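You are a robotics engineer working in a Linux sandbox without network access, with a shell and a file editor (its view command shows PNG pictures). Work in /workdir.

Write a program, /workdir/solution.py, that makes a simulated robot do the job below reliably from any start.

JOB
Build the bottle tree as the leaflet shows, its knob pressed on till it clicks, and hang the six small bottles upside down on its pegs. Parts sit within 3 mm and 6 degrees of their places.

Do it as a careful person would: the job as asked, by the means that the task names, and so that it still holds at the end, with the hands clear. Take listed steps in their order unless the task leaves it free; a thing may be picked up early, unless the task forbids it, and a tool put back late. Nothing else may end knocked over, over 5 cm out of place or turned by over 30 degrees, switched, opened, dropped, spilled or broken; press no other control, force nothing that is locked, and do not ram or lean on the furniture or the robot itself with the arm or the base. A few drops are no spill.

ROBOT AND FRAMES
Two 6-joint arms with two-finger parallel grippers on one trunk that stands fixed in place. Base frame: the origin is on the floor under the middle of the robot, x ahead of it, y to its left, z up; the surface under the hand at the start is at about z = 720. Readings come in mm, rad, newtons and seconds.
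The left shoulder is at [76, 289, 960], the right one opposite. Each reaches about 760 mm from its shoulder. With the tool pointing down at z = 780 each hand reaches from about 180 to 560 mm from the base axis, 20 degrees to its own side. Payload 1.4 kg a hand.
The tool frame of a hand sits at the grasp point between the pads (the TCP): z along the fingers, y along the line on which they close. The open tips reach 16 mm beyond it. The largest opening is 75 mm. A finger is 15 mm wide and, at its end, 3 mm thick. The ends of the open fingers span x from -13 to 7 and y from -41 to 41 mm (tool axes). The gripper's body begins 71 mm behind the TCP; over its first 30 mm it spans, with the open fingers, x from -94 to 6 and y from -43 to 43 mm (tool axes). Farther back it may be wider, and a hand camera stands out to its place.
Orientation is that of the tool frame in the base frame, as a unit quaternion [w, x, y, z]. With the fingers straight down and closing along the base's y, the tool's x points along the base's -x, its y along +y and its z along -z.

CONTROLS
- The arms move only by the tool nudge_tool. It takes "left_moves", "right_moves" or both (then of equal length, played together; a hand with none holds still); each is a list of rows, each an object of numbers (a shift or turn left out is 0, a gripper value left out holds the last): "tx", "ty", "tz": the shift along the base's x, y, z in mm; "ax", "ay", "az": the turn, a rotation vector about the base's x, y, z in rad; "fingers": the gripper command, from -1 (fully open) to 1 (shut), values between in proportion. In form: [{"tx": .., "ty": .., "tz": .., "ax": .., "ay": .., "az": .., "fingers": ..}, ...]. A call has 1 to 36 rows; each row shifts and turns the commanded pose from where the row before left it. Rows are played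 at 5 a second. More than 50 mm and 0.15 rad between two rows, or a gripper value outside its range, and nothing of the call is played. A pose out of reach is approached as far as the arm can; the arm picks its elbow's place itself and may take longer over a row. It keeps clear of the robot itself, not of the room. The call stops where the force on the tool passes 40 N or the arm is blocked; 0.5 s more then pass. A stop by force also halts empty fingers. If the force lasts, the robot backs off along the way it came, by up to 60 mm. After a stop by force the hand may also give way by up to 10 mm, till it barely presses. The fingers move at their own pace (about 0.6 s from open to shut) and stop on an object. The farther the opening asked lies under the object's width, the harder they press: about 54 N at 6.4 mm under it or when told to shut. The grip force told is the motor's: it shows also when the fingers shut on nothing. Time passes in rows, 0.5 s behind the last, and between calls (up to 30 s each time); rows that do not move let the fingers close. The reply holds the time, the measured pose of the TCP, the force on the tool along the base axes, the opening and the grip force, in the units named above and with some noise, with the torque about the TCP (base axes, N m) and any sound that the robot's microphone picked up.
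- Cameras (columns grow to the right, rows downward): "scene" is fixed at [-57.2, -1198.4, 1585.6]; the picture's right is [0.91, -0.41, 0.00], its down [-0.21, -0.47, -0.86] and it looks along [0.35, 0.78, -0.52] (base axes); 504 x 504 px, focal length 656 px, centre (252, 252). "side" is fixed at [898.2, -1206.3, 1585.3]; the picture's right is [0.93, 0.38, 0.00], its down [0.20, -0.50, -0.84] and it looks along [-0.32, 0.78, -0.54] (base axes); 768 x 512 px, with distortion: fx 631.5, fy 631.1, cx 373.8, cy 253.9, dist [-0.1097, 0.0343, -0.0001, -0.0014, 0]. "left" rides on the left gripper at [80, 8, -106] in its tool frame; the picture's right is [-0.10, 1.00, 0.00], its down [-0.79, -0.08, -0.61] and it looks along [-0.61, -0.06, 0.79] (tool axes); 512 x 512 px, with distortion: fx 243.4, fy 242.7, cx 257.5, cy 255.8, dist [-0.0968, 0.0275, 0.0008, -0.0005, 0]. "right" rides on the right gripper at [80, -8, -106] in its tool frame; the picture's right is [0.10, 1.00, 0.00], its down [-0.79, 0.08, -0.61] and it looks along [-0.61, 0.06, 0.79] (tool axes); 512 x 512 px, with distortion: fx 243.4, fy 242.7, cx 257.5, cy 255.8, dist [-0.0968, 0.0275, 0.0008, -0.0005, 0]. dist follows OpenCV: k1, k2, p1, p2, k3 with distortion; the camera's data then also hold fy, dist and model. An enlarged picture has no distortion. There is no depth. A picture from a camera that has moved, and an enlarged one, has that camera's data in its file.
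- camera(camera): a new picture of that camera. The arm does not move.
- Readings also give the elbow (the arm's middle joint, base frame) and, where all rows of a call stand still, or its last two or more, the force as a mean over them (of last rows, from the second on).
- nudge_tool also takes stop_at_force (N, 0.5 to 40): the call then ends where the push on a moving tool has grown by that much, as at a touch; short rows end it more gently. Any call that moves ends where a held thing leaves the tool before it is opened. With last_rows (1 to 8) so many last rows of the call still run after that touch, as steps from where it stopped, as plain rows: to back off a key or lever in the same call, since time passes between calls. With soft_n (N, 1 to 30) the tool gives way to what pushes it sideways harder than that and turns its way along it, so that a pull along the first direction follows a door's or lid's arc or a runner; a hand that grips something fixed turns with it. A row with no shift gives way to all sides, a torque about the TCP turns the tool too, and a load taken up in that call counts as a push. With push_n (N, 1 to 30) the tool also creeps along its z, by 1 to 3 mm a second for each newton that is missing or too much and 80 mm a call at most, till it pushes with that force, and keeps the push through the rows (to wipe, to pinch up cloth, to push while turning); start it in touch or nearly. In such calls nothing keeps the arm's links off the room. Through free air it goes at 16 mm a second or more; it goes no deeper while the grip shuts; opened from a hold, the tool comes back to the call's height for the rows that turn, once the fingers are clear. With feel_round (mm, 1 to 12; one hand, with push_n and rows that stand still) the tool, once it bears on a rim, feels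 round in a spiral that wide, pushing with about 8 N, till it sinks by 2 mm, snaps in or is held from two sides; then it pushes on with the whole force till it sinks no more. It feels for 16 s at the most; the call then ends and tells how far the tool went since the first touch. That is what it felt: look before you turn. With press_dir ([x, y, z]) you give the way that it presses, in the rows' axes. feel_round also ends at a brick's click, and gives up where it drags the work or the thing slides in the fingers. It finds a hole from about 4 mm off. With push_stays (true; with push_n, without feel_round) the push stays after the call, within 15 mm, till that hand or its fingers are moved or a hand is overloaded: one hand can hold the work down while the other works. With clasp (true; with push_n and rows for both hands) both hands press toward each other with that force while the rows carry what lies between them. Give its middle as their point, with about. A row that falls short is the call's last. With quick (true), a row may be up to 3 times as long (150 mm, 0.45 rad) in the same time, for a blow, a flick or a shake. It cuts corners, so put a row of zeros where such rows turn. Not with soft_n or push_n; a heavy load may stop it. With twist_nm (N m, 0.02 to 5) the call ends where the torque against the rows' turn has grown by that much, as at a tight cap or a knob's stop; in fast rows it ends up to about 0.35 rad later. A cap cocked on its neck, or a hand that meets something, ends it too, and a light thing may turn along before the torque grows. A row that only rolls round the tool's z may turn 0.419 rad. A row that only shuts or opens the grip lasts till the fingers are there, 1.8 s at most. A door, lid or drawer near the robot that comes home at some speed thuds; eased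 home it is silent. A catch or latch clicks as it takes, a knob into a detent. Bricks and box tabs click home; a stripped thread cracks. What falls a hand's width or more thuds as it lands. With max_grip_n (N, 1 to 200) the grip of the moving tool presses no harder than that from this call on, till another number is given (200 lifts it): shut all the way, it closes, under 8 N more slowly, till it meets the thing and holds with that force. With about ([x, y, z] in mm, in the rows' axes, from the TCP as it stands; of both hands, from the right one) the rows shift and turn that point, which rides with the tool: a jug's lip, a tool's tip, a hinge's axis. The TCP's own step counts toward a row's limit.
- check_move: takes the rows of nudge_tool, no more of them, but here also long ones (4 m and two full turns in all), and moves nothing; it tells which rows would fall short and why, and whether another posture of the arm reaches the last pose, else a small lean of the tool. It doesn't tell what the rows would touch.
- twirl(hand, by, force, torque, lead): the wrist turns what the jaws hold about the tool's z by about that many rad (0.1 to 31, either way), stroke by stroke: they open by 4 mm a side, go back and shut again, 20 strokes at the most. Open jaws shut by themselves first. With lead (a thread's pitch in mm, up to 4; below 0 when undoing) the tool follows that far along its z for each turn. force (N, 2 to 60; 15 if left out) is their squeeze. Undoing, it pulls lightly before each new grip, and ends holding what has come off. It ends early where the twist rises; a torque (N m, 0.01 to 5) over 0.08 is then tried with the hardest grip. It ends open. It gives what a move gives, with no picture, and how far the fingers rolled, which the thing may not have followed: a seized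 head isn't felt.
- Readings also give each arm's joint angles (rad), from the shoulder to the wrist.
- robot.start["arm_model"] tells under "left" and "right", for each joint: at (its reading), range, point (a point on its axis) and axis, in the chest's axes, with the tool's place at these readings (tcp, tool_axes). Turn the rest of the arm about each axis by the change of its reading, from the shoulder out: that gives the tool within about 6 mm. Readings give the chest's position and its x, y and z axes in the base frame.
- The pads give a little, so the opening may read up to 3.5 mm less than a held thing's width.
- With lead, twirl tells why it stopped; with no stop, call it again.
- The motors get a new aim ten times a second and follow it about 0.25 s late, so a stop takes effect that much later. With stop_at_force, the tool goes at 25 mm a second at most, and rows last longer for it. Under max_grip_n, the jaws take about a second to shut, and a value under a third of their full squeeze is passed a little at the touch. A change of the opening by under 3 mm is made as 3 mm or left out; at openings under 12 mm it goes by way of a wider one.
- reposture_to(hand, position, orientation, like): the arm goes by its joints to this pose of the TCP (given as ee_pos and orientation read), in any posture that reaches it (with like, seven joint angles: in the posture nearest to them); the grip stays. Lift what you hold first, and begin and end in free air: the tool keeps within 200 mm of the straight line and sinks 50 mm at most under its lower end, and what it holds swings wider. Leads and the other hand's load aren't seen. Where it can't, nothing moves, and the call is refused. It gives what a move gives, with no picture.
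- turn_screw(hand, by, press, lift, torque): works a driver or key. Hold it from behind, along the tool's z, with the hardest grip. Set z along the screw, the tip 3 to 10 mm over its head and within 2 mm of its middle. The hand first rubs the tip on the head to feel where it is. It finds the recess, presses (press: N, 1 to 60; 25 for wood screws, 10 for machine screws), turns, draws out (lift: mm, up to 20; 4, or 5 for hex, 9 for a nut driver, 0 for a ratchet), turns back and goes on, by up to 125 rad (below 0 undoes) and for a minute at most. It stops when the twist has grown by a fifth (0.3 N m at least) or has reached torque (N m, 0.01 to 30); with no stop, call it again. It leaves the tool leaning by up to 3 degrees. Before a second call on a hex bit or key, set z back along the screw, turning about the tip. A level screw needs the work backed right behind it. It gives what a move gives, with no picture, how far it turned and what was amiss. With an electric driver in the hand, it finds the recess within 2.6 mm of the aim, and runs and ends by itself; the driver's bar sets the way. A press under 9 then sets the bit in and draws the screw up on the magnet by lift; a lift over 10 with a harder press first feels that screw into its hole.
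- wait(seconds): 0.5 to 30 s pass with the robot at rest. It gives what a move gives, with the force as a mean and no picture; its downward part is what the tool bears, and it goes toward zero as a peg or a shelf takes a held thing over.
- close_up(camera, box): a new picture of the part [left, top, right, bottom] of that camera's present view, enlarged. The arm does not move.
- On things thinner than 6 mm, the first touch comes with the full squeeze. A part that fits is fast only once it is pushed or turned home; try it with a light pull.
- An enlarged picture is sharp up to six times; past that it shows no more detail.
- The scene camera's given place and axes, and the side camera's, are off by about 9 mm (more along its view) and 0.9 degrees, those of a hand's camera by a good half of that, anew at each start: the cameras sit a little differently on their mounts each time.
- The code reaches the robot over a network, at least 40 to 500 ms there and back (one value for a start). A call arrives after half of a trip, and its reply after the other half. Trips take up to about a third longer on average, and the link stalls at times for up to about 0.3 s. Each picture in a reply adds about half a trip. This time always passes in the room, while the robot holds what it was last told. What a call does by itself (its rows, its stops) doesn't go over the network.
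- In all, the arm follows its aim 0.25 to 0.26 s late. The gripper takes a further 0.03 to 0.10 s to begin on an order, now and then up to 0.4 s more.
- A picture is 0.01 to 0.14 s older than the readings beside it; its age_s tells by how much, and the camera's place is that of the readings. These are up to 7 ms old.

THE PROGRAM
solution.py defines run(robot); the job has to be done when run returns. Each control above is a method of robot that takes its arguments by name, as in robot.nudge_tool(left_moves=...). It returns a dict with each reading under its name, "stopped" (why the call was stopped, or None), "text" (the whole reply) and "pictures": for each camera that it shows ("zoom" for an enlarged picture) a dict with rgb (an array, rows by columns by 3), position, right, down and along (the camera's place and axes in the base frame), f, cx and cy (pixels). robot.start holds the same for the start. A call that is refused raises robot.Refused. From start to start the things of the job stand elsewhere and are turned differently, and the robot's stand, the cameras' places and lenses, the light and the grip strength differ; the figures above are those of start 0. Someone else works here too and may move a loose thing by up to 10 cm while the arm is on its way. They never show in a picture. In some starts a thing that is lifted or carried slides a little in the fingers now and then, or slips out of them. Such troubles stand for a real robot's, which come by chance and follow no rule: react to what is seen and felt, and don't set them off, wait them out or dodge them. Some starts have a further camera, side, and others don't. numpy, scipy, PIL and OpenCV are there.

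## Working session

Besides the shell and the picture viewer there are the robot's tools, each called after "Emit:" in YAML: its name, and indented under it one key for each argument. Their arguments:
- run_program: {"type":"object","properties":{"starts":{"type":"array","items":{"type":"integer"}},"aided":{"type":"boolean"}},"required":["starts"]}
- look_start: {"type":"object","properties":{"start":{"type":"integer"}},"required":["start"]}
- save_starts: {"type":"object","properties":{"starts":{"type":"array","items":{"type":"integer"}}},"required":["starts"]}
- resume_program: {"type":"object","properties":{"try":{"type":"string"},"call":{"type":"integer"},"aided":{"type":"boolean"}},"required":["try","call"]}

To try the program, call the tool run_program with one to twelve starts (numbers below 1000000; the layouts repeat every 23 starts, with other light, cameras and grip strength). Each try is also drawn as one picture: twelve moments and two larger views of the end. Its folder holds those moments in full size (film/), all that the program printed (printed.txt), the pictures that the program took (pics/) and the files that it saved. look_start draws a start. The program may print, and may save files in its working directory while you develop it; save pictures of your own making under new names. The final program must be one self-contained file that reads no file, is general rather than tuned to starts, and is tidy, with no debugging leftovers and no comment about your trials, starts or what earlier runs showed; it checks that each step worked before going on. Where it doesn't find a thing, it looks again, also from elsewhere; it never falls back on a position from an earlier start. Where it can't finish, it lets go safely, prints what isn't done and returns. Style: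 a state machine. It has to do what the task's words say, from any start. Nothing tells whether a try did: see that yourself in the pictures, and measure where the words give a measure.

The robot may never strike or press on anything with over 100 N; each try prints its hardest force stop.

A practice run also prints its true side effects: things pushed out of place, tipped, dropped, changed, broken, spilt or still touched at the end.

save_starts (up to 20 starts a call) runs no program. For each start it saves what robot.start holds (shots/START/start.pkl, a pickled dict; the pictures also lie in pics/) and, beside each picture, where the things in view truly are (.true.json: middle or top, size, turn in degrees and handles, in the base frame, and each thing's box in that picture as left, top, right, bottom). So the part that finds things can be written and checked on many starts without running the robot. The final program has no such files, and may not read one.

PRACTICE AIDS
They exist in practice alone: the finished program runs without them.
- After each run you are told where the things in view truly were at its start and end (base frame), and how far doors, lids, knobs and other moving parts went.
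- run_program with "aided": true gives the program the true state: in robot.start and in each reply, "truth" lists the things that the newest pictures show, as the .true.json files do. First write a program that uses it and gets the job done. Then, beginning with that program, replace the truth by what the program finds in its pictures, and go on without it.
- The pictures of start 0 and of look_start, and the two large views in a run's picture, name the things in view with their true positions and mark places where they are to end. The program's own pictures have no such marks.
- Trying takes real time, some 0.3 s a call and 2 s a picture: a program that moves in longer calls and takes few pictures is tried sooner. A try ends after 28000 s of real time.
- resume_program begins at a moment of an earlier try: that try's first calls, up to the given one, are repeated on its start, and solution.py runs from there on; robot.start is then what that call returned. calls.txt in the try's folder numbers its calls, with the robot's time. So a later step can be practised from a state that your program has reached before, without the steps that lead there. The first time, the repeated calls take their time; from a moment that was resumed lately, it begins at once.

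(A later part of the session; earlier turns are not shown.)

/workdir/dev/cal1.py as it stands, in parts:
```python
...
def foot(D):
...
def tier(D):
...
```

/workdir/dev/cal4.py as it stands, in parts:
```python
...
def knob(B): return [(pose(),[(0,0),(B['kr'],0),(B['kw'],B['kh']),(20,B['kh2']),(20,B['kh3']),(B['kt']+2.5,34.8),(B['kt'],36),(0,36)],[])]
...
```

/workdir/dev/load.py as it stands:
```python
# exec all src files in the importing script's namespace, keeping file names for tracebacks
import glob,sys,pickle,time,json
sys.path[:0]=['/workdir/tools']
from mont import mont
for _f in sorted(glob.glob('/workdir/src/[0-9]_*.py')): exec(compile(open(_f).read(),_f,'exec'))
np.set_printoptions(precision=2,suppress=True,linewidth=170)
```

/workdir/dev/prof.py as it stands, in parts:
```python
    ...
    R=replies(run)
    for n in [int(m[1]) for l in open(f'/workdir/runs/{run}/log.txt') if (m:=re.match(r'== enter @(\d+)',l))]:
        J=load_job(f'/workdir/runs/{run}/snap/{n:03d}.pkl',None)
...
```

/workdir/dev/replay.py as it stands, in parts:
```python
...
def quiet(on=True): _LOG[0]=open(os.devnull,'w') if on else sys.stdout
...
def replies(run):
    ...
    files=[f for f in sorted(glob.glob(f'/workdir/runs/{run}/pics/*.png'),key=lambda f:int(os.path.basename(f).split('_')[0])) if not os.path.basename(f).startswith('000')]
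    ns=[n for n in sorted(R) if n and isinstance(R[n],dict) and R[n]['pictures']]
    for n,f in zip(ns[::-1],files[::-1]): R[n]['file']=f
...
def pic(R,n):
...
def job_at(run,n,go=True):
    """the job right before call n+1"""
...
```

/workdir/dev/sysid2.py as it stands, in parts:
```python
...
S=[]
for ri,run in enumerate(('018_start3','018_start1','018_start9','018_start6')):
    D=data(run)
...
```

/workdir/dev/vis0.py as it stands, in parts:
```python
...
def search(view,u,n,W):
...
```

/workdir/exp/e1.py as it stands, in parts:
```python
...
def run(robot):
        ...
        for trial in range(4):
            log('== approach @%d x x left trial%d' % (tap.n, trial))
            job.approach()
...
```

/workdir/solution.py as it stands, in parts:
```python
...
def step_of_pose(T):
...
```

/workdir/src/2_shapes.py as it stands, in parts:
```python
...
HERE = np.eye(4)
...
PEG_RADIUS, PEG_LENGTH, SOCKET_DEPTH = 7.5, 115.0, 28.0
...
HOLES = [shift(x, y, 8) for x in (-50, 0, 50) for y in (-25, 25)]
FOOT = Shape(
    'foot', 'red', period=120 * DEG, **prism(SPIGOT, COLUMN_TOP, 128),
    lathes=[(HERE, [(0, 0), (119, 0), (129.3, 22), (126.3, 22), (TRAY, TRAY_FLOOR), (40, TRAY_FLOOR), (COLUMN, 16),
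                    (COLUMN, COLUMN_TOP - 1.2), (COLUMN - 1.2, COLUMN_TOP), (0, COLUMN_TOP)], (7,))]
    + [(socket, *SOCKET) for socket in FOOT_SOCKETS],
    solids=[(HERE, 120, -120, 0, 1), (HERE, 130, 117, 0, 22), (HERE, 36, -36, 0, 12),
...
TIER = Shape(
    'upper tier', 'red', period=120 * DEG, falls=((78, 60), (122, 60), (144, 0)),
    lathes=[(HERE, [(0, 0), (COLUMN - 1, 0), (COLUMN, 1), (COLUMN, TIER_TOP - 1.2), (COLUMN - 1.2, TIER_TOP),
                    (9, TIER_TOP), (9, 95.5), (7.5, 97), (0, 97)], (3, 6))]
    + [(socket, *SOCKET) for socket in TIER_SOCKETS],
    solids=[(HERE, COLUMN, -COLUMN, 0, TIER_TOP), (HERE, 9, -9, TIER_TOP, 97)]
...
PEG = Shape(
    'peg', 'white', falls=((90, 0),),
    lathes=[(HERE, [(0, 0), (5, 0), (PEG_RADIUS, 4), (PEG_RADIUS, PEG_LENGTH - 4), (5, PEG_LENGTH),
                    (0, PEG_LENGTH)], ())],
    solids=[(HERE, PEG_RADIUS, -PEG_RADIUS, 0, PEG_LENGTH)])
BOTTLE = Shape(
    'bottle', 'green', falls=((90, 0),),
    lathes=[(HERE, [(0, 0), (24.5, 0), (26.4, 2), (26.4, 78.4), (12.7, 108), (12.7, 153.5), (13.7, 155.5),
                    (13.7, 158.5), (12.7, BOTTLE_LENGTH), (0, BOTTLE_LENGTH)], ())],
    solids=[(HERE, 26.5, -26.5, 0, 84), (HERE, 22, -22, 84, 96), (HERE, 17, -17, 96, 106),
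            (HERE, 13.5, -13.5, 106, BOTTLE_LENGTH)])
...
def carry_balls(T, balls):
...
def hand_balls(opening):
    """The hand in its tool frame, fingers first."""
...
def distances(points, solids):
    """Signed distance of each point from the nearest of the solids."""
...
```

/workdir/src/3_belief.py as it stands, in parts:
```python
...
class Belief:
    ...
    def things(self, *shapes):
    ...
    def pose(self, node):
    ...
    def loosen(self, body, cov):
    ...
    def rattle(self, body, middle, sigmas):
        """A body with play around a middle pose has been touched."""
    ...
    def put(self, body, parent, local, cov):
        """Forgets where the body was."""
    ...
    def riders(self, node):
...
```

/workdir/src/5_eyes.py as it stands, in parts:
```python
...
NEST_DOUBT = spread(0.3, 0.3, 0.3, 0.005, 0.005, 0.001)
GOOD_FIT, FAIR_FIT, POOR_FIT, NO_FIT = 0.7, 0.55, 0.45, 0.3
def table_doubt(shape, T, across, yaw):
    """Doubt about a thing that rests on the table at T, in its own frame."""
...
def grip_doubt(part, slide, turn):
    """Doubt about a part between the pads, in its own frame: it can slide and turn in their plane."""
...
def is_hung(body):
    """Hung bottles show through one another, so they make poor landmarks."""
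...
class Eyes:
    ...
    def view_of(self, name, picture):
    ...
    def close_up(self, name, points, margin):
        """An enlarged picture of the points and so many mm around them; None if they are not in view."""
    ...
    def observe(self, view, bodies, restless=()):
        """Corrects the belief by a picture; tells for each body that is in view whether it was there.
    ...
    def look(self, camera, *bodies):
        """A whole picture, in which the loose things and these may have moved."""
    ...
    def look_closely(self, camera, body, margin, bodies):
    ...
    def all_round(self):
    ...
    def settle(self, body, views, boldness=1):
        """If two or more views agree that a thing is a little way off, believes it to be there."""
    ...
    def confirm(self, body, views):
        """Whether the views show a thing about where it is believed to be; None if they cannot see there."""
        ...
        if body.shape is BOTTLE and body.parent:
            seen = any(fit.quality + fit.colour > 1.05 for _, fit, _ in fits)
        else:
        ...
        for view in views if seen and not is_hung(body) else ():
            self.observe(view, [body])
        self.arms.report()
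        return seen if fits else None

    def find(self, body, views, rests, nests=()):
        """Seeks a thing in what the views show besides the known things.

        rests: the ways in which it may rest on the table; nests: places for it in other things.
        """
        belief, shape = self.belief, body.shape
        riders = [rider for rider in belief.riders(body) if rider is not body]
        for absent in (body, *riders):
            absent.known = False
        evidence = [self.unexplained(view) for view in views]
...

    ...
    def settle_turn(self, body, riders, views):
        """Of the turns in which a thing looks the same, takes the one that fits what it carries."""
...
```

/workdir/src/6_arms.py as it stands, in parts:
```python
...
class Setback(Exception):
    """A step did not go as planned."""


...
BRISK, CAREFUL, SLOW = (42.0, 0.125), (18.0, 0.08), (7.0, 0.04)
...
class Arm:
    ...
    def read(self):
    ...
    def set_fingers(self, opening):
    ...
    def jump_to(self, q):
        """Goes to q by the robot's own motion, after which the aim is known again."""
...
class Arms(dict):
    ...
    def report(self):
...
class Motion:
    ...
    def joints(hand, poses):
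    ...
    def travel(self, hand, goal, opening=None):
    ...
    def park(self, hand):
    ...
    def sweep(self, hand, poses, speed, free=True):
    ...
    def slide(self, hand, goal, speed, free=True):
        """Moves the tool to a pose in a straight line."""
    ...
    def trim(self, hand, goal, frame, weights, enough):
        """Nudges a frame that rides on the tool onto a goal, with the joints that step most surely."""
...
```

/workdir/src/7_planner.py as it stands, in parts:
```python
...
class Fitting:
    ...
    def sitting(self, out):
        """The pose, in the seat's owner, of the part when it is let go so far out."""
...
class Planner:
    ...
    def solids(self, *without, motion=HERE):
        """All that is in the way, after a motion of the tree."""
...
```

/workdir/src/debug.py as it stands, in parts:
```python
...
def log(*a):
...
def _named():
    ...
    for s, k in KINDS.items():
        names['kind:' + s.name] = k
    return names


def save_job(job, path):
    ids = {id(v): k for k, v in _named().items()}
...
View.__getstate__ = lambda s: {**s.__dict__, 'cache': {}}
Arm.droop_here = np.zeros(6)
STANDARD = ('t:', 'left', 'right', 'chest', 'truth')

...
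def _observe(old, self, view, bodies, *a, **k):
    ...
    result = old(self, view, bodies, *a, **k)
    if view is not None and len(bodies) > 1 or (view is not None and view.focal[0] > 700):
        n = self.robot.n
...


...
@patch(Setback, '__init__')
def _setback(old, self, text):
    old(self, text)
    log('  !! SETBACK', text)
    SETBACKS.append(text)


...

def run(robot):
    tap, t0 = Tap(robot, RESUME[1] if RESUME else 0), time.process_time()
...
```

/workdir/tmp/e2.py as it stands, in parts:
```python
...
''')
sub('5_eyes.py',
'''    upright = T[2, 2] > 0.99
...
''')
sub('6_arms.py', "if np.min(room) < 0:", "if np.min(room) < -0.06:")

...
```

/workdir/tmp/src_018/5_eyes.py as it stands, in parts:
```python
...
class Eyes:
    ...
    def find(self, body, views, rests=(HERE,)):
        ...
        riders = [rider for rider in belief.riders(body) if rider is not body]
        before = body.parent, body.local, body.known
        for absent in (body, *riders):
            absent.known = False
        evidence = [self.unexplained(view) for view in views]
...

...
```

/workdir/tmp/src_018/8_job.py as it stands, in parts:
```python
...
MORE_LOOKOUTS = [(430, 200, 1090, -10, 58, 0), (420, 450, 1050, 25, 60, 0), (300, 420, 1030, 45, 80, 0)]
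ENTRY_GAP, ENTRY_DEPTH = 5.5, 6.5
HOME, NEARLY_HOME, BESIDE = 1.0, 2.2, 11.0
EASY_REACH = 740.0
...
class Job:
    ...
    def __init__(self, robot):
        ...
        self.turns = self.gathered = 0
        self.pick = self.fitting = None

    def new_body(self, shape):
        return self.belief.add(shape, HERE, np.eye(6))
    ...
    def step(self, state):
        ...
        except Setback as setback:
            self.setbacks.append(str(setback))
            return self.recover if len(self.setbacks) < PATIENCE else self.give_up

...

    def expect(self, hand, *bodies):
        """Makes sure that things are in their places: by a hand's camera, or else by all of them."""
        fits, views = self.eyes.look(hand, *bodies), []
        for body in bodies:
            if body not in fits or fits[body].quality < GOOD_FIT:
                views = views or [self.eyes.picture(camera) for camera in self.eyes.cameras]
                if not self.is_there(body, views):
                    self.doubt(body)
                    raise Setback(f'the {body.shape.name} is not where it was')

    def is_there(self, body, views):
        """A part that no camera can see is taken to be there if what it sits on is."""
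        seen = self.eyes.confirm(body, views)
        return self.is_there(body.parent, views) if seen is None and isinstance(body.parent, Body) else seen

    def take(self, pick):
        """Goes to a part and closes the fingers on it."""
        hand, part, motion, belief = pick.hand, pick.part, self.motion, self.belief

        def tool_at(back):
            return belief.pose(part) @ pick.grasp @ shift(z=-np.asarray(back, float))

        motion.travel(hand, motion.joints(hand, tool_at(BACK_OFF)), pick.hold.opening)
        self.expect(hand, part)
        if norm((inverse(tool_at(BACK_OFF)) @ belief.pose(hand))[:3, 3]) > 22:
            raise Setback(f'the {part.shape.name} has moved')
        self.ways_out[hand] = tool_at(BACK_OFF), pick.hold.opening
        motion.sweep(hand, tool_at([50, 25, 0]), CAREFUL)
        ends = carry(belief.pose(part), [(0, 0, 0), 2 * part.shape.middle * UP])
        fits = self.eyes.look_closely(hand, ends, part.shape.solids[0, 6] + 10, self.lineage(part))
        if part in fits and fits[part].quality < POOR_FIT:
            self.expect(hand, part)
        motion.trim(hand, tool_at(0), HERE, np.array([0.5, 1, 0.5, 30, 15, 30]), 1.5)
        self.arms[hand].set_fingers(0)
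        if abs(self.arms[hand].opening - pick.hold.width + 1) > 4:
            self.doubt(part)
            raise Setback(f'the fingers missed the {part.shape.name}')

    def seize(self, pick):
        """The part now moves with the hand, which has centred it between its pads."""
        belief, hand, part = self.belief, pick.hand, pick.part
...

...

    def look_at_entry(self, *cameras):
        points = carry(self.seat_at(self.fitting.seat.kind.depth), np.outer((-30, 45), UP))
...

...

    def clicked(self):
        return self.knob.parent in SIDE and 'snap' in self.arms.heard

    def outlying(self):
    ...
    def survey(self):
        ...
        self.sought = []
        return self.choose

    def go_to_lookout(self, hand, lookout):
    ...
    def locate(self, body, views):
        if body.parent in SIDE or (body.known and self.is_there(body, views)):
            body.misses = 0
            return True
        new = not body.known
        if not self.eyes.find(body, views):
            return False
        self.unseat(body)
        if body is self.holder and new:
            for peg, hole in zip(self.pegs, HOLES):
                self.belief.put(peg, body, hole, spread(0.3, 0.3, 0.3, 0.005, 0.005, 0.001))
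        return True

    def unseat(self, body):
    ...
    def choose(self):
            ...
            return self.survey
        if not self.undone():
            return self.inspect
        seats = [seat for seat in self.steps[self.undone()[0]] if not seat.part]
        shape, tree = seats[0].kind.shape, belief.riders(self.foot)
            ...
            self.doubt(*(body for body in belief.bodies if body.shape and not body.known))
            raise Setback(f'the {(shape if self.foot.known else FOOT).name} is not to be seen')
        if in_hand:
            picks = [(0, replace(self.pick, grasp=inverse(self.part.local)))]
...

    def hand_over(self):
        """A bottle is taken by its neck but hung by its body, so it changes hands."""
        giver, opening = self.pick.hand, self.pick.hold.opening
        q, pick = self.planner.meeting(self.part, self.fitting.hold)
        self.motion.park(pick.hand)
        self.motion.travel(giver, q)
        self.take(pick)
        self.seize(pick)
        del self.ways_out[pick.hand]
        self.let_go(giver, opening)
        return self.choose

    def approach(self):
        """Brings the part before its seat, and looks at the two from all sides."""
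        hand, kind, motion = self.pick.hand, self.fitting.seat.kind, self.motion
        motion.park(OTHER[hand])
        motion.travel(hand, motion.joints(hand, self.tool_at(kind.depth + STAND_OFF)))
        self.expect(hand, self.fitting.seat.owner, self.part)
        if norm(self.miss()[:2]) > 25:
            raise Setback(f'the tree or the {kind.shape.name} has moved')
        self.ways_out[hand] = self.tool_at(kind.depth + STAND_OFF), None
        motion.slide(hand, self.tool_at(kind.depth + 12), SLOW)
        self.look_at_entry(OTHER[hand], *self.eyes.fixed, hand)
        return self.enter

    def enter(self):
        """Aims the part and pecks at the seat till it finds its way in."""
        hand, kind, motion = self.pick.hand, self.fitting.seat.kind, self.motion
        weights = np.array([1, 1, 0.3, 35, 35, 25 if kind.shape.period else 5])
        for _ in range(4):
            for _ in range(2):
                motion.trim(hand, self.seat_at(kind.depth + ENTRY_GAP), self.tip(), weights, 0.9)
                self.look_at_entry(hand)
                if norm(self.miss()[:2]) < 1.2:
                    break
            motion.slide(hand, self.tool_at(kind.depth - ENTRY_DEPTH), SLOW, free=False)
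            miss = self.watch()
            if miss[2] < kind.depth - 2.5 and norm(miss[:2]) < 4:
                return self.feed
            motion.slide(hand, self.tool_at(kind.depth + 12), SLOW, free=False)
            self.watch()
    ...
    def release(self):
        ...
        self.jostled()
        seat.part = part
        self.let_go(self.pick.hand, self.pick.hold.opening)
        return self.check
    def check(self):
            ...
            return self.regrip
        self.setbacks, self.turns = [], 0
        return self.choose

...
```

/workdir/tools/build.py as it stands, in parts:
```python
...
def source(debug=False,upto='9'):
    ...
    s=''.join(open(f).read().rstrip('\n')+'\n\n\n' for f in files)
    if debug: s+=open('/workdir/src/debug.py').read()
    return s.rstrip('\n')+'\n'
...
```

```bash
cd /workdir; cat > tmp/e3.py <<'E'
import sys; sys.path.insert(0,'/workdir/tools')
from ed import *
sub('5_eyes.py',
'''        for absent in (body, *riders):
''', '''        before = body.parent, body.local, body.known
        for absent in (body, *riders):
''',
'''                self.observe(view, [body])
            for rider in riders:
                rider.known = True
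            if riders:
                self.settle_turn(body, riders, views)
        self.arms.report()
        return body.known
''', '''                self.observe(view, [body])
        else:
            belief.put(body, *before[:2], NEST_DOUBT)
            body.known = before[2]
        for rider in riders:
            rider.known = True
        if riders and quality > FAIR_FIT:
            self.settle_turn(body, riders, views)
        self.arms.report()
        return quality > FAIR_FIT
''')
sub('8_job.py', "ENTRY_GAP, ENTRY_DEPTH = 5.5, 6.5", "ENTRY_GAP, ENTRY_DEPTH = 7.0, 6.5",
"HOME, NEARLY_HOME, BESIDE = 1.0, 2.2, 11.0", "HOME, NEARLY_HOME, IN_LINE, BESIDE = 1.0, 2.2, 6.0, 11.0")
between('8_job.py', '    def expect(self', '    def seize(self', '''    def expect(self, hand, *bodies):
        """Makes sure that things are in their places: by a hand's camera, or else by all of them."""
        fits, views = self.eyes.look(hand, *bodies), []
        for body in bodies:
            if body not in fits or fits[body].quality < GOOD_FIT or fits[body].surprise > 25:
                views = views or self.eyes.all_round()
                if not self.is_there(body, views):
                    self.doubt(body)
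                    raise Setback(f'the {body.shape.name} is not where it was')

    def is_there(self, body, views):
        """A part that no camera can see is taken to be there if what it sits on is."""
        seen = self.eyes.confirm(body, views)
        return self.is_there(body.parent, views) if seen is None and isinstance(body.parent, Body) else seen

    def take(self, pick):
        """Goes to a part and closes the fingers on it."""
        hand, part, motion, belief = pick.hand, pick.part, self.motion, self.belief

        def tool_at(back):
            return belief.pose(part) @ pick.grasp @ shift(z=-np.asarray(back, float))

        def expect_within(distance):
            before = tool_at(0)
            self.expect(hand, part)
            if norm((tool_at(0) - before)[:3, 3]) > distance:
                raise Setback(f'the {part.shape.name} has moved')

        motion.travel(hand, motion.joints(hand, tool_at(BACK_OFF)), pick.hold.opening)
        expect_within(20)
        self.ways_out[hand] = tool_at(BACK_OFF), pick.hold.opening
        motion.sweep(hand, tool_at([55, 25, 0]), CAREFUL)
        fits = self.eyes.look_closely(hand, part, part.shape.solids[0, 6] + 10, self.lineage(part))
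        if part in fits and (fits[part].quality < FAIR_FIT or fits[part].surprise > 45):
            expect_within(6)
        motion.trim(hand, tool_at(0), HERE, np.array([0.5, 1, 0.5, 30, 15, 30]), 1.5)
        if norm((tool_at(0) - belief.pose(hand))[:3, 3]) > 9:
            raise Setback(f'the fingers do not get round the {part.shape.name}')
        self.arms[hand].set_fingers(0)
        if not self.grips(pick):
            self.doubt(part)
            raise Setback(f'the fingers missed the {part.shape.name}')

    def grips(self, pick):
        return abs(self.arms[pick.hand].opening - pick.hold.width + 1) < 4

''')
between('8_job.py', '    def look_at_entry(self', '    def clicked(self', '''    def landmarks(self):
        return [body for body in self.belief.riders(self.foot) if not is_hung(body)]

    def target(self):
        """What the part goes onto: for a bottle that is a peg, else the owner of its seat."""
        if self.part.shape is not BOTTLE:
            return self.fitting.seat.owner
        return min(self.belief.things(PEG), key=lambda peg: norm((self.belief.pose(peg) - self.seat_at(-SOCKET_DEPTH))[:3, 3]))

    def look_at_entry(self, all_round=False):
        hand = self.pick.hand
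        points = carry(self.seat_at(self.fitting.seat.kind.depth), np.outer((-30, 45), UP))
        cameras = [OTHER[hand], *self.eyes.fixed] * all_round + [hand]
        views = [view for camera in cameras if (view := self.eyes.close_up(camera, points, 25))]
        self.eyes.settle(self.part, views)
        for view in views:
            self.eyes.observe(view, self.landmarks() + [self.part])
        return views

    def jostled(self, by=0.0):
        """The tree stands loose and its tier has play, so both give way to what is set on them."""
        self.belief.loosen(self.foot, table_doubt(FOOT, self.foot.local, 1.2 + 0.7 * by, 0.015 + by / 200))
        if self.tier.parent is self.foot:
            across, _, tilt, turn = KINDS[TIER].play
            middle = min(self.seats[0].frame @ KINDS[TIER].spins, key=lambda T: np.abs(T - self.tier.local).sum())
            self.belief.rattle(self.tier, middle, [across, across, 2 * across, tilt, tilt, turn])

    def watch(self, all_round=False):
        """The miss after the part has touched the tree; a wide one is looked at from all sides."""
        self.jostled(norm(self.miss()[:2]))
        self.belief.loosen(self.part, grip_doubt(self.part, 0.3, 0.008))
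        self.look_at_entry(all_round)
        if norm(self.miss()[:2]) > IN_LINE and not all_round:
            return self.watch(all_round=True)
        return self.miss()

    def is_on_seat(self, least):
        """Whether the part in the hand has gone so far onto its seat."""
        return (self.fitting and self.part.parent == self.fitting.hand and norm(self.miss()[:2]) < BESIDE
                and -10 < self.miss()[2] < self.fitting.seat.kind.depth - least)

    def would_stay(self):
        """Such a part is never pulled back, since that could take the tree along."""
        return self.fitting and self.is_on_seat(self.fitting.seat.kind.stays)

''')
sub('8_job.py',
'''        return self.knob.parent in SIDE and 'snap' in self.arms.heard
''', '''        return self.pick and self.part is self.knob and 'snap' in self.arms.heard
''',
'''        if body.parent in SIDE or (body.known and self.is_there(body, views)):
            body.misses = 0
            return True
        new = not body.known
        if not self.eyes.find(body, views):
            return False
        self.unseat(body)
        if body is self.holder and new:
            for peg, hole in zip(self.pegs, HOLES):
                self.belief.put(peg, body, hole, spread(0.3, 0.3, 0.3, 0.005, 0.005, 0.001))
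        return True
''', '''        if (body.known and self.is_there(body, views)) or body.parent in SIDE:
            body.misses = 0
            return True
        rests = KINDS[body.shape].rests if self.pick and body.shape in KINDS else [HERE]
        nests = [(self.holder, hole) for hole in HOLES if body.shape is PEG and self.holder.known]
        if not self.eyes.find(body, views, rests, nests):
            return False
        self.unseat(body)
        if body is self.holder and not self.belief.things(PEG):
            for peg, hole in zip(self.pegs, HOLES):
                self.belief.put(peg, body, hole, NEST_DOUBT)
        return True
''',
'''            raise Setback(f'the {(shape if self.foot.known else FOOT).name} is not to be seen')
''', '''            raise Setback(f'the {(shape if self.foot.known else FOOT).name} is not to be seen', weight=4)
''',
'''            self.setbacks.append(str(setback))
            return self.recover if''', '''            self.setbacks += [str(setback)] * setback.weight
            return self.recover if''')
sub('6_arms.py', '''    """A step did not go as planned."""
''', '''    """A step did not go as planned; the weight tells how much of the job's patience that uses up."""

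    def __init__(self, text, weight=1):
        super().__init__(text)
        self.weight = weight
''')
between('8_job.py', '    def hand_over(self', 'def run(robot)', '''    def hand_over(self):
        """A part changes hands if it cannot be set in as it was taken, as a bottle held by its neck."""
        self.pass_on(self.fitting.hold)
        return self.choose

    def pass_on(self, hold):
        giver, opening = self.pick.hand, self.pick.hold.opening
        q, pick = self.planner.meeting(self.part, hold)
        self.motion.park(pick.hand)
        self.motion.travel(giver, q)
        self.take(pick)
        self.seize(pick)
        del self.ways_out[pick.hand]
        self.let_go(giver, opening)

    def approach(self):
        """Brings the part before its seat, and looks at the two from all sides."""
        hand, kind, motion = self.pick.hand, self.fitting.seat.kind, self.motion
        motion.park(OTHER[hand])
        motion.travel(hand, motion.joints(hand, self.tool_at(kind.depth + STAND_OFF)))
        self.expect(hand, self.fitting.seat.owner, self.part)
        if norm(self.miss()[:2]) > 25:
            raise Setback(f'the tree or the {kind.shape.name} has moved')
        self.ways_out[hand] = self.tool_at(kind.depth + STAND_OFF), None
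        motion.slide(hand, self.tool_at(kind.depth + 12), SLOW)
        fits = self.eyes.fits(self.target(), self.look_at_entry(all_round=True))
        if fits and max(fit.quality for _, fit, _ in fits) < FAIR_FIT:
            self.belief.loosen(self.foot, table_doubt(FOOT, self.foot.local, 5, 0.2))
            self.doubt(self.target())
            raise Setback(f'the {self.target().shape.name} is not where it was')
        self.arms.heard = ''
        return self.enter

    def enter(self):
        """Aims the part and pecks at the seat till it finds its way in."""
        hand, kind, motion = self.pick.hand, self.fitting.seat.kind, self.motion
        weights = np.array([1, 1, 0.3, 35, 35, 25 if kind.shape.period else 5])

        def move_tip(out):
            tool = self.belief.pose(hand)
            motion.slide(hand, shift(*(self.seat_at(out) - tool @ self.tip())[:3, 3]) @ tool, SLOW, free=False)

        for _ in range(4):
            for _ in range(2):
                motion.trim(hand, self.seat_at(kind.depth + ENTRY_GAP), self.tip(), weights, 0.9)
                self.look_at_entry()
                if norm(self.miss()[:2]) < 1.2:
                    break
            move_tip(kind.depth - ENTRY_DEPTH)
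            miss = self.watch()
            if miss[2] < kind.depth - 2.5 and norm(miss[:2]) < IN_LINE:
                return self.feed
            move_tip(kind.depth + 12)
            self.watch(all_round=True)
        raise Setback(f'the {kind.shape.name} does not go onto its seat')

    def feed(self):
        """Moves the part along its seat in growing strides, for as long as it goes freely."""
        goal, stride = self.fitting.seat.kind.depth - ENTRY_DEPTH, 5
        while goal > 0 and (miss := self.miss())[2] < goal + 1.8 and norm(miss[:2]) < 4:
            goal = max(miss[2] - stride, -1)
            self.motion.slide(self.pick.hand, self.tool_at(goal), SLOW if stride < 20 else CAREFUL, free=False)
            stride = min(2 * stride, 30)
        return self.press

    def press(self):
        """Presses the part home, harder each time that it does not give.

        Twisting eases a tight fit, and a force steeper than the seat keeps the tree from sliding.
        """
        hand, kind = self.pick.hand, self.fitting.seat.kind
        forces, out, gain = list(kind.forces), self.miss()[2], 0.0
        while forces:
            rows = np.arange(1, 21 if out > NEARLY_HOME and kind.twist else 11)
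            twists = spin(2, kind.twist * (out > HOME) * np.sin(rows * np.pi / 5))
            tips = self.seat_at((out - rows / len(rows) * np.clip(gain, 1, max(5, kind.depth / 5))).clip(-1))
            roomy = self.planner.allows(hand, tips @ twists @ inverse(self.tip()), self.pick.hold.width, LEAST_MARGIN)
            twists[~roomy] = HERE
            self.motion.press(hand, tips @ twists @ inverse(self.tip()), self.tip(),
                              -forces[0] * unit(tips[0, :3, 2] + 0.7 * UP))
            if self.clicked():
                return self.release
            miss = self.watch()
            out, gain = miss[2], out - miss[2]
            if norm(miss[:2]) > BESIDE:
                break
            if self.part is not self.knob and out < (HOME if gain > 0.5 else NEARLY_HOME):
                return self.release
            if gain < 3:
                del forces[0]
        if self.would_stay():
            return self.release
        raise Setback(f'the {kind.shape.name} does not go home')

    def release(self):
        seat, part = self.fitting.seat, self.part
        across, along, tilt, turn = seat.kind.play
        local = self.fitting.sitting(0 if part.shape is BOTTLE else max(self.miss()[2], 0))
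        self.pick.grasp = inverse(part.local)
        self.jostled()
        to_part = adjoint(seat.kind.tip)
        self.belief.put(part, seat.owner, local, to_part @ spread(across, across, along, tilt, tilt, turn) @ to_part.T)
        seat.part = part
        self.let_go(self.pick.hand, self.pick.hold.opening)
        return self.check

    def check(self):
        """Sees that the part sits home by itself."""
        hand, part = self.pick.hand, self.part
        self.expect(hand, part)
        if part is self.knob and not self.clicked():
            return self.regrip
        if part.shape in (TIER, PEG):
            for camera in (OTHER[hand], hand):
                self.eyes.look_closely(camera, part, 35, self.landmarks())
            if self.miss()[2] > NEARLY_HOME:
                return self.regrip
        self.setbacks, self.turns = [], 0
        return self.choose

    def regrip(self):
        self.setbacks += [f'the {self.part.shape.name} stands proud of its seat'] * 2
        if len(self.setbacks) >= PATIENCE:
            self.unseat(self.part)
            return self.give_up
        self.take(self.pick)
        self.unseat(self.part)
        self.seize(self.pick)
        self.ways_out[self.pick.hand] = self.tool_at(self.fitting.seat.kind.depth + STAND_OFF), None
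        return self.press

    def put_down(self):
        """Leaves the part on the table, where either hand can take it anew."""
        self.setbacks.append(f'the {self.part.shape.name} cannot be brought to its place')
        self.set_down()
        self.expect(self.pick.hand, self.part)
        return self.choose if len(self.setbacks) < PATIENCE else self.give_up

    def set_down(self):
        part, motion, holds = self.part, self.motion, KINDS[self.part.shape].resting
        if self.pick.hold not in holds:
            self.pass_on(holds[0])
        hand = self.pick.hand
        motion.park(OTHER[hand])
        place = self.planner.free_spot(part, self.pick.hold.opening, hand if part.shape is BOTTLE else OTHER[hand])
        motion.travel(hand, motion.joints(hand, shift(z=LIFT) @ place @ inverse(part.local)))
        self.eyes.look(hand, part)
        self.ways_out[hand] = self.belief.pose(hand), None
        motion.slide(hand, shift(z=-2) @ place @ inverse(part.local), SLOW, free=False)
        self.belief.put(part, None, place, table_doubt(part.shape, place, 4, 0.05))
        self.let_go(hand, self.pick.hold.opening)

    # The states that end a setback, or the job.

    def recover(self):
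        """Sees what the hands still hold, and gets them into the open."""
        for arm in self.arms.values():
            if not arm.aim_known:
                arm.jump_to(arm.q)
        if self.pick and self.part.parent in SIDE:
            slipped = self.arms[self.pick.hand].opening < 0.45 * self.pick.hold.width
            if self.is_on_seat(0) and (slipped or self.clicked()):
                return self.release
            if self.would_stay():
                return self.press
            if slipped:
                self.arms[self.pick.hand].load = 0.0
                self.lose(self.part)
                self.doubt(self.part, *(body for body in self.belief.things() if body.parent is None))
        for hand in list(self.ways_out):
            self.leave(hand)
        return self.check if self.unchecked else self.choose

    def inspect(self):
        """A last look from all sides, with the hands clear."""
        for hand in SIDE:
            self.motion.park(hand)
        views = self.eyes.all_round()
        self.doubt(*(body for body in (self.foot, self.tier, self.knob, *self.bottles) if not self.is_there(body, views)))
        if self.sought:
            raise Setback('a part is no longer on the tree', weight=3)
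        print('The bottle tree is built and the six bottles hang on it.')

    def give_up(self):
        """Lets go where nothing can fall, and tells what is missing."""
        print(f'Not done: {", ".join(self.undone()) or "the last check"}; {self.setbacks[-1]}.')
        for _ in range(3):
            try:
                if self.recover() in (self.release, self.press):
                    self.release()
                if self.pick and self.part.parent in SIDE:
                    self.set_down()
                for hand in SIDE:
                    self.motion.park(hand)
                return
            except Setback as setback:
                print(f'While letting go: {setback}.')


''')
sub('8_job.py',
"        self.pick = self.fitting = None\n", "        self.pick = self.fitting = None\n        self.unchecked = False\n",
"        seat.part = part\n        self.let_go", "        seat.part, self.unchecked = part, True\n        self.let_go",
"        self.setbacks, self.turns = [], 0\n", "        self.setbacks, self.turns, self.unchecked = [], 0, False\n",
"        return self.check if self.unchecked else self.choose\n", "        return self.choose\n",
'''        if not self.undone():
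            return self.inspect
''', '''        if self.unchecked and self.fitting.seat.part:
            return self.check
        self.unchecked = False
        if not self.undone():
            return self.inspect
''')
sub('debug.py', '''def _setback(old, self, text):
    old(self, text)
''', '''def _setback(old, self, text, **k):
    old(self, text, **k)
''', "Arm.droop_here = np.zeros(6)\n", "Arm.droop_here, Job.unchecked = np.zeros(6), False\n")
E
python tmp/e3.py; python tools/build.py debug exp/r.py; cd dev; export OMP_NUM_THREADS=1 OPENBLAS_NUM_THREADS=1; cat > t_holds.py <<'E'
from load import *
for k in KINDS.values():
    for name in('standing','fallen','fitting'):
        print(k.shape.name,name,[round(float((distances((b:=carry_balls(h.grasp,hand_balls(h.opening)))[:,:3],k.shape.solids)-b[:,3]).min())) for h in getattr(k,name)])
E
python t_holds.py; (python t_plan.py $(seq 0 11) > ../tmp/p1.txt 2>&1 & python t_plan.py $(seq 12 22) > ../tmp/p2.txt 2>&1; wait); cat ../tmp/p1.txt ../tmp/p2.txt | sed -E 's/[LR]-?[0-9]+ //g; s/[lr][0-9]+>//g' | cut -c1-200
```

```text
2616 lines
upper tier standing [7, 5, 5, 4, 7, 4, 7, 4, 4, 4, 7, 4, 7, 6, 6, 4, 7, 4, 7, 6, 6, 4, 7, 4, 6, 4, 4, 4, 7, 4]
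upper tier fallen [3, 6, -1, 3, 4, 4, -8, 4, 6, -1, -11, 0, 4, 6, 3, 4]
upper tier fitting [7, 5, 5, 4, 7, 4, 7, 4, 4, 4, 7, 4, 7, 6, 6, 4, 7, 4, 7, 6, 6, 4, 7, 4, 6, 4, 4, 4, 7, 4]
knob standing [12, 12, 12, 12, 12]
knob fallen [13, 13, 13, 13, 13, 13, 12]
knob fitting [12, 12, 12, 12, 12]
peg standing [11, 12, 12]
peg fallen [10, 10, 10, 10, 10, 10]
peg fitting [11, 12, 12]
bottle standing [12, 12, 12, 12, 12]
bottle fallen [9, 12]
bottle fitting [10, 10, 10]
0 foot [429. -71.] (r-45 x429)(r45 x429)(r-75 x429)(r-120 x429) | rows 908 max 26 16s
1 foot [547. -56.] (r60 x547)(r75 x547)(r60 x515)(r-60 x515)(r-90 x515)(r-30 x515) | rows 969 max 33 19s
2 foot [586. -46.] (r-105 x538)(r45 x522)(r-105 x522)(r45 x522)(r-105 x522)(r45 x522)(r-90 x522)(r-30 x522) | rows 1025 max 31 15s
3 foot [486. -38.] (r60 x486)(r60 x486)(r-45 x486)(r105 x486) | rows 916 max 29 15s
4 foot [453. -14.] (r30 x453)(r60 x453)(r-45 x453)(r120 x453) | rows 902 max 31 13s
5 foot [427.   4.] [down 373,-368](l60 x427)(l75 x427)(r75 x427) | rows 953 max 28 12s
6 foot [501.  58.] (l60 x501)(l60 x501)(l75 x501)(r-30 x501)(r79 x501) | rows 875 max 28 11s
7 foot [470. -71.] (r60 x470)(r45 x470)(r-45 x470)(r120 x470) | rows 886 max 31 14s
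8 foot [ 537. -128.] [down 370,299](r75 x521)(r-60 x521)(r-120 x521)(r-60 x521)(r-120 x521) | rows 1045 max 32 23s
9 foot [398. 158.] (l75 x398) | rows 878 max 35 13s
10 foot [ 447. -109.] (r30 x447)(r90 x447)(r30 x447)(r-60 x447)(r-90 x447) | rows 1001 max 36 18s
11 foot [598. -88.] [down 370,62](r75 x598)(r75 x598)(r60 x550)(r60 x518)(r120 x518) | rows 976 max 29 18s
12 foot [500. -49.] (r60 x500)(r-30 x500)(r-30 x500)(r-30 x500)(r105 x500) | rows 968 max 28 18s
13 foot [ 485. -162.] [down 388,283][down 552,223](r30 x485)(r60 x485)(r120 x485)(r75 x485) | rows 1011 max 29 15s
14 foot [413.   3.] (l75 x413)(r75 x413)(r60 x413) | rows 850 max 26 11s
15 foot [519.   8.] (l30 x519)(l75 x519)(l60 x519)(r75 x519) | rows 817 max 27 12s
16 foot [477. -14.] (r60 x477)(r75 x477)(r-45 x477)(r105 x477) | rows 907 max 28 12s
17 foot [388. -39.] (l-60 x388)(r90 x388) | rows 947 max 30 14s
18 foot [564. -50.] (r45 x532)(r60 x532)(r60 x516)(r-45 x516)(r90 x516) | rows 896 max 23 10s
19 foot [461. -38.] (r60 x461)(r-30 x461)(l-30 x461)(r-45 x461)(r120 x461) | rows 926 max 31 15s
20 foot [ 539. -102.] (r-60 x515)(r-30 x515)(r-120 x515)(r-60 x515)(r-120 x515) | rows 988 max 39 25s
21 foot [523. -14.] (r60 x515)(r60 x515)(r-45 x515)(r-90 x515) | rows 899 max 35 12s
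22 foot [468.  64.] (l60 x468)(l75 x468)(l60 x468)(r60 x468) | rows 805 max 25 11s
```

```bash
cd /workdir; cd dev; export OMP_NUM_THREADS=1 OPENBLAS_NUM_THREADS=1; cat > t_insp.py <<'E'
from replay import *
quiet()
def views_from(J,R,n):
    views=[]
    while len(views)<len(J.eyes.cameras):
        n+=1
        if not R[n]['pictures']: J.arms.reply=R[n];[a.read() for a in J.arms.values()];J.arms.report();views=[]
        else: views.append(J.eyes.view_of(R[n]['call'][1]['camera'],pic(R,n)))
    return views
def pin(J,s,b):
    a,al,t,tu=s.kind.play;A=adjoint(s.kind.tip)
    J.belief.put(b,s.owner,s.frame@s.kind.slump@inverse(s.kind.tip),A@spread(a,a,al,t,t,tu)@A.T)
def show(J,b,views,tag):
    f=J.eyes.fits(b,views)
    print(' ',tag,label(J.belief,b),' '.join(f'{v.camera[:2]} q{m.quality:.2f} c{m.colour:.2f} w{m.weight:.0f}|' for v,m,_ in f),J.eyes.confirm(b,views))
for run,at in (('018_start1',846),('018_start3',861),('018_start9',687)):
    J,r=job_at(run,at,False);views=views_from(J,r.R,at);print(run)
    for _ in range(12): J.jostled()
    for s in J.seats[8:]: pin(J,s,s.part)
    for b in (J.foot,J.tier,J.knob,*J.bottles): show(J,b,views,'+')
    ats=[int(l.split('@')[1].split()[0]) for l in open(f'/workdir/runs/{run}/log.txt') if l.startswith('== approach') and 'bott' in l]
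    J,r=job_at(run,ats[3],False);views=views_from(J,r.R,ats[3])
    for s in J.seats[8:]:
        if not s.part:
            b=[b for b in J.bottles if b.parent is None or b.parent is s.owner and not any(x.part is b for x in J.seats)][0];pin(J,s,b);show(J,b,views,'-');b.parent=None
E
python t_insp.py; cd ..; echo; grep -h -B1 -A0 "trim \[" runs/018_start*/log.txt >/dev/null; python - <<'E'
import re,glob,collections
import numpy as np
Q=collections.defaultdict(list)
for f in glob.glob('/workdir/runs/018_start*/log.txt'):
    st=None
    for l in open(f):
        if l.startswith('=='): w=l.split();st=w[1];k=0;part=w[-1] if st in('fetch','approach') else (part if st=='hand_over' or st=='choose' and 'part' in dir() else None)
        elif ' look ' in l and st in('fetch','hand_over','approach') and part:
            k+=1;m=re.search(part+r':q([0-9.]+)(s\d+)?',l)
            if k<3: Q[st,k,part[:-1]].append((float(m[1]),int((m[2] or 's0')[1:])) if m else (-1,0))
for k in sorted(Q): a=np.array(Q[k]);print(k,len(a),np.sort(a[:,0])[:6],np.sort(a[:,1])[-4:])
E
```

```text
018_start1
  + foot0 sc q0.96 c1.00 w48| ri q0.61 c0.83 w79| le q0.82 c0.89 w92| si q0.75 c0.99 w89| True
  + tier0 sc q0.84 c0.94 w33| ri q0.71 c0.89 w38| le q0.79 c0.82 w24| si q0.77 c0.89 w46| True
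  + knob0 sc q0.98 c1.00 w28| si q0.93 c0.93 w27| True
  + bott0 sc q1.00 c0.25 w21| si q0.99 c0.44 w38| True
  + bott1 sc q0.98 c0.85 w26| ri q0.80 c0.42 w40| le q0.94 c0.93 w17| si q0.89 c0.29 w46| True
  + bott2 sc q0.98 c0.68 w37| ri q0.79 c0.22 w51| le q0.79 c0.43 w39| si q0.95 c0.86 w46| True
  + bott3 sc q0.93 c0.00 w34| ri q0.76 c0.69 w41| le q0.58 c0.05 w36| si q0.94 c0.68 w20| True
  + bott4 sc q0.97 c0.89 w38| ri q0.96 c0.95 w40| si q0.87 c0.38 w40| True
  + bott5 sc q0.93 c0.56 w32| le q0.93 c0.34 w19| si q0.81 c0.48 w42| True
  - bott4 sc q0.32 c0.00 w50| si q0.08 c0.00 w80| le q0.51 c0.00 w48| False
  - bott4 le q0.14 c0.00 w95| False
  - bott4 ri q0.15 c0.00 w104| sc q0.31 c0.00 w63| si q0.05 c0.00 w158| le q0.19 c0.00 w200| False
018_start3
  + foot0 sc q0.91 c0.99 w44| ri q0.81 c0.96 w77| le q0.84 c0.93 w89| si q0.95 c1.00 w30| True
  + tier0 sc q0.87 c0.79 w19| ri q0.88 c0.98 w40| le q0.82 c0.91 w44| si q0.72 c0.77 w29| True
  + knob0 sc q0.91 c0.99 w29| ri q0.85 c0.88 w9| le q0.90 c0.82 w20| si q0.90 c1.00 w30| True
  + bott0 ri q0.86 c0.23 w50| le q1.00 c0.96 w22| si q0.98 c0.80 w23| True
  + bott1 sc q0.98 c0.86 w15| ri q0.81 c0.77 w36| le q0.53 c0.09 w44| True
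  + bott2 ri q0.86 c0.25 w46| le q0.74 c0.61 w46| si q0.90 c0.84 w32| True
  + bott3 sc q0.74 c0.75 w17| si q0.94 c0.52 w18| True
  + bott4 sc q0.92 c0.73 w43| ri q0.82 c0.80 w33| si q0.98 c0.96 w38| True
  + bott5 sc q1.00 c0.96 w43| le q0.86 c0.32 w19| si q0.93 c0.85 w29| True
  - bott4 ri q0.10 c0.02 w112| sc q0.01 c0.00 w184| si q0.31 c0.00 w33| le q0.45 c0.13 w204| False
  - bott4  None
  - bott4 si q0.02 c0.00 w111| False
018_start9
  + foot0 sc q0.99 c1.00 w82| ri q0.85 c0.91 w90| le q0.69 c0.83 w81| si q0.66 c0.94 w81| True
  + tier0 sc q0.84 c0.86 w28| ri q0.67 c0.90 w44| le q0.92 c0.95 w54| si q0.55 c0.79 w28| True
  + knob0 sc q0.95 c1.00 w30| ri q0.90 c0.79 w29| le q0.93 c0.88 w15| si q0.93 c0.88 w28| True
  + bott0 sc q0.76 c0.68 w29| ri q0.99 c0.98 w14| le q0.90 c0.69 w22| si q0.94 c0.62 w49| True
  + bott1 sc q0.88 c0.52 w29| ri q0.84 c0.77 w21| le q0.69 c0.08 w55| si q0.97 c0.65 w48| True
  + bott2 sc q0.97 c0.78 w40| ri q0.69 c0.66 w22| si q0.95 c0.95 w44| True
  + bott3 sc q0.90 c0.00 w40| ri q0.82 c0.04 w38| si q0.96 c0.98 w27| True
  + bott4 sc q0.83 c0.58 w33| ri q0.93 c0.20 w26| le q0.68 c0.70 w44| si q0.93 c0.83 w40| True
  + bott5 sc q0.98 c0.96 w37| ri q0.94 c0.46 w40| le q0.80 c0.28 w42| si q0.85 c0.32 w34| True
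  - bott4 sc q0.20 c0.00 w57| si q0.29 c0.68 w38| ri q0.38 c0.23 w20| False
  - bott4 le q0.22 c0.42 w99| sc q0.03 c0.00 w16| si q0.17 c0.15 w36| ri q0.40 c0.00 w24| False
  - bott4 le q0.07 c0.31 w143| si q0.06 c0.00 w129| ri q0.08 c0.04 w148| False

('approach', 1, 'bott') 23 [0.56 0.71 0.73 0.74 0.74 0.75] [ 8.  9. 12. 12.]
('approach', 1, 'knob') 4 [0.84 0.88 0.88 0.94] [0. 0. 0. 0.]
('approach', 1, 'peg') 25 [0.68 0.72 0.79 0.81 0.81 0.81] [ 0.  0. 12. 12.]
('approach', 1, 'tier') 4 [0.8  0.82 0.85 0.88] [0. 0. 0. 0.]
('approach', 2, 'bott') 23 [-1.   -1.   -1.   -1.   -1.    0.48] [15. 16. 20. 20.]
('approach', 2, 'knob') 4 [-1.    0.62  0.9   0.91] [0. 0. 0. 0.]
('approach', 2, 'peg') 24 [-1. -1. -1. -1. -1. -1.] [0. 0. 0. 9.]
('approach', 2, 'tier') 4 [0.9  0.91 0.94 0.97] [0. 0. 0. 8.]
('fetch', 1, 'bott') 18 [0.67 0.77 0.8  0.81 0.82 0.82] [14. 20. 23. 23.]
('fetch', 1, 'knob') 5 [0.51 0.93 0.98 0.99 0.99] [0. 0. 0. 0.]
('fetch', 1, 'peg') 25 [0.54 0.71 0.71 0.72 0.74 0.78] [0. 0. 0. 0.]
('fetch', 1, 'tier') 5 [0.85 0.91 0.92 0.93 0.93] [ 0.  0.  0. 10.]
('fetch', 2, 'bott') 2 [0.86 0.93] [0. 0.]
('fetch', 2, 'knob') 5 [0.   0.81 0.9  0.92 0.93] [ 0.  0.  0. 23.]
('fetch', 2, 'peg') 24 [0.88 0.89 0.89 0.89 0.89 0.89] [0. 0. 0. 9.]
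('hand_over', 1, 'bott') 18 [0.64 0.72 0.72 0.73 0.73 0.77] [18. 19. 21. 21.]
```

```bash
cd /workdir; python - <<'E'
import sys; sys.path.insert(0,'/workdir/tools')
from ed import *
sub('5_eyes.py',"any(fit.quality + fit.colour > 1.05 for _, fit, _ in fits)","any(fit.quality > GOOD_FIT and fit.colour > 0.2 for _, fit, _ in fits)")
sub('8_job.py','''        if not self.grips(pick):
''','''        if abs(self.arms[hand].opening - pick.hold.width + 1) > 4:
''','''    def grips(self, pick):
        return abs(self.arms[pick.hand].opening - pick.hold.width + 1) < 4

''','')
sub('debug.py',"    if view is not None and len(bodies) > 1 or (view is not None and view.focal[0] > 700):","    if view is not None and (len(bodies) > 1 or not view.lens.any() and view.focal[0] != self.wide[view.camera].focal[0]):")
E
cat > exp/r.py <<'E'
def STOP_AT(job, names):
    return len(SETBACKS) >= 12
@patch(Eyes, 'settle')
def _settle(old, self, body, views, *a):
    before = body.local
    old(self, body, views, *a)
    if body.local is not before:
        log('  settled', label(self.belief, body), step_of_pose(inverse(before) @ body.local) * [1, 1, 1, 57, 57, 57])
E
python tools/build.py debug exp/r.py; python -m pyflakes solution.py 2>/dev/null | head; cd dev; export OMP_NUM_THREADS=1 OPENBLAS_NUM_THREADS=1; cat > t_smoke.py <<'E'
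from replay import *
J,r=job_at('018_start3',30)
print(r.n)
E
python t_smoke.py | cut -c1-150 | tail -32; df -h /workdir | tail -1
```

```text
2613 lines
  !! SETBACK there is no room to pass the part from hand to hand
  !! SETBACK there is no room to pass the part from hand to hand
  !! SETBACK there is no room to pass the part from hand to hand
  !! SETBACK there is no room to pass the part from hand to hand
  !! SETBACK there is no room to pass the part from hand to hand
  !! SETBACK there is no room to pass the part from hand to hand
  !! SETBACK there is no room to pass the part from hand to hand
  !! SETBACK there is no room to pass the part from hand to hand
  !! SETBACK there is no room to pass the part from hand to hand
  !! SETBACK there is no room to pass the part from hand to hand
Not done: the upper tier, the knob, the lower pegs, the upper pegs, the lower bottles, the upper bottles; there is no room to pass the part from hand 
  !! SETBACK there is no room to pass the part from hand to hand
While letting go: there is no room to pass the part from hand to hand.
  !! SETBACK there is no room to pass the part from hand to hand
While letting go: there is no room to pass the part from hand to hand.
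  !! SETBACK there is no room to pass the part from hand to hand
While letting go: there is no room to pass the part from hand to hand.
25
/dev/vda        252G  6.2G   76G   8% /
```

```bash
cd /workdir; python - <<'E'
import sys; sys.path.insert(0,'/workdir/tools')
from ed import *
sub('debug.py',"        names['kind:' + s.name] = k\n","        names['kind:' + s.name] = k\n        for use in ('fallen', 'fitting', 'standing'):\n            for i, hold in enumerate(getattr(k, use)):\n                names[f'hold:{s.name}:{use}:{i}'] = hold\n")
E
python tools/build.py debug exp/r.py; cd dev; export OMP_NUM_THREADS=1 OPENBLAS_NUM_THREADS=1; cat > t_smoke.py <<'E'
# runs each state once from old snapshots, on recorded replies, to catch typos
from replay import *
import traceback
quiet()
class Loose(Replay):
    def __getattr__(s,name):
        def call(**kw):
            s.k=getattr(s,'__dict__').get('k',0)+1
            if s.k>40: raise Done
            ok=lambda m:m in s.R and m and s.R[m]['call'][0]==name and s.R[m]['call'][1].get('camera')==kw.get('camera')
            m=min((m for m in s.R if ok(m)),key=lambda m:abs(m-s.n-1))
            if name=='reposture_to': m=max(m for m in s.R if m<=s.n and 'left_ee_pos' in s.R[m])
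            if 0<m-s.n<6: s.n=m
            r=s.R[m]
            return {**r,'pictures':{k:pic(s.R,m) for k in r['pictures']}}
        return call
seen={}
for l in open('/workdir/runs/018_start3/log.txt'):
    if l.startswith('=='):
        st,n=l.split()[1],int(l.split('@')[1].split()[0]);seen.setdefault(st,[]).append(n)
for st,ns in seen.items():
    for n in {ns[0],ns[len(ns)//3],ns[-1]}:
        r=Loose('018_start3',n);J=load_job(f'/workdir/runs/018_start3/snap/{n:03d}.pkl',r)
        if J.pick: k=KINDS[J.part.shape];J.pick.hold=min(k.standing+k.fitting,key=lambda h:np.abs(h.grasp-J.pick.hold.grasp).sum())
        s=getattr(J,J.debug_state);o=[]
        try:
            while s and len(o)<4 and st not in o: o.append(s.__name__);s=J.step(s)
        except Done: pass
        except Exception: traceback.print_exc()
        print(n,o,s and s.__name__,J.setbacks[-1:])
E
python t_smoke.py 2>&1 | cut -c1-150 | tail -50
```

```text
2616 lines
    reply = self.arms.call('reposture_to', hand=self.hand, position=T[:3, 3].tolist(), orientation=[w, x, y, z])
  File "/workdir/src/6_arms.py", line 158, in call
    self.reply = getattr(self.robot, control)(**arguments)
                 ~~~~~~~~~~~~~~~~~~~~~~~~~~~~^^^^^^^^^^^^^
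  File "/workdir/dev/t_smoke.py", line 15, in call
    return {**r,'pictures':{k:pic(s.R,m) for k in r['pictures']}}
                              ~~~^^^^^^^
  File "/workdir/dev/replay.py", line 17, in pic
    (k,p),=R[n]['pictures'].items();return {**p,'rgb':raw(R,n)[...,::-1].copy()}
    ^^^^^^
ValueError: too many values to unpack (expected 1)
0 ['begin'] begin []
698 ['survey'] choose []
10 ['survey'] choose []
68 ['survey'] choose ['the knob is not where it was']
860 ['choose'] inspect []
14 ['choose'] fetch []
278 ['choose'] fetch []
200 ['fetch'] choose []
723 ['fetch'] choose []
15 ['fetch'] choose []
25 ['choose', 'approach'] enter []
826 ['choose', 'approach'] recover ['the upper tier is not where it was']
244 ['choose', 'approach'] enter []
32 ['enter'] feed []
251 ['enter'] feed []
837 ['enter'] feed ['the bottle does not go home']
256 ['feed'] press []
843 ['feed'] press ['the bottle does not go home']
43 ['feed'] press []
848 ['press'] release ['the bottle does not go home']
257 ['press'] release []
45 ['press'] release []
48 ['release'] check []
854 ['release'] check ['the bottle does not go home']
230 ['release'] check []
857 ['check'] choose []
233 ['check'] choose []
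51 ['check'] choose []
64 ['recover'] choose ['the knob is not where it was']
825 ['recover'] choose ['the bottle does not go home']
783 ['recover'] choose ['the bottle does not go home']
709 ['turn'] choose []
316 ['turn'] choose []
484 ['turn'] choose []
376 ['choose', 'hand_over'] recover ['the right arm did not get where it was sent']
729 ['choose', 'hand_over'] recover ['the right arm did not get where it was sent']
503 ['choose', 'hand_over'] choose []
The bottle tree is built and the six bottles hang on it.
861 ['inspect'] None []
```

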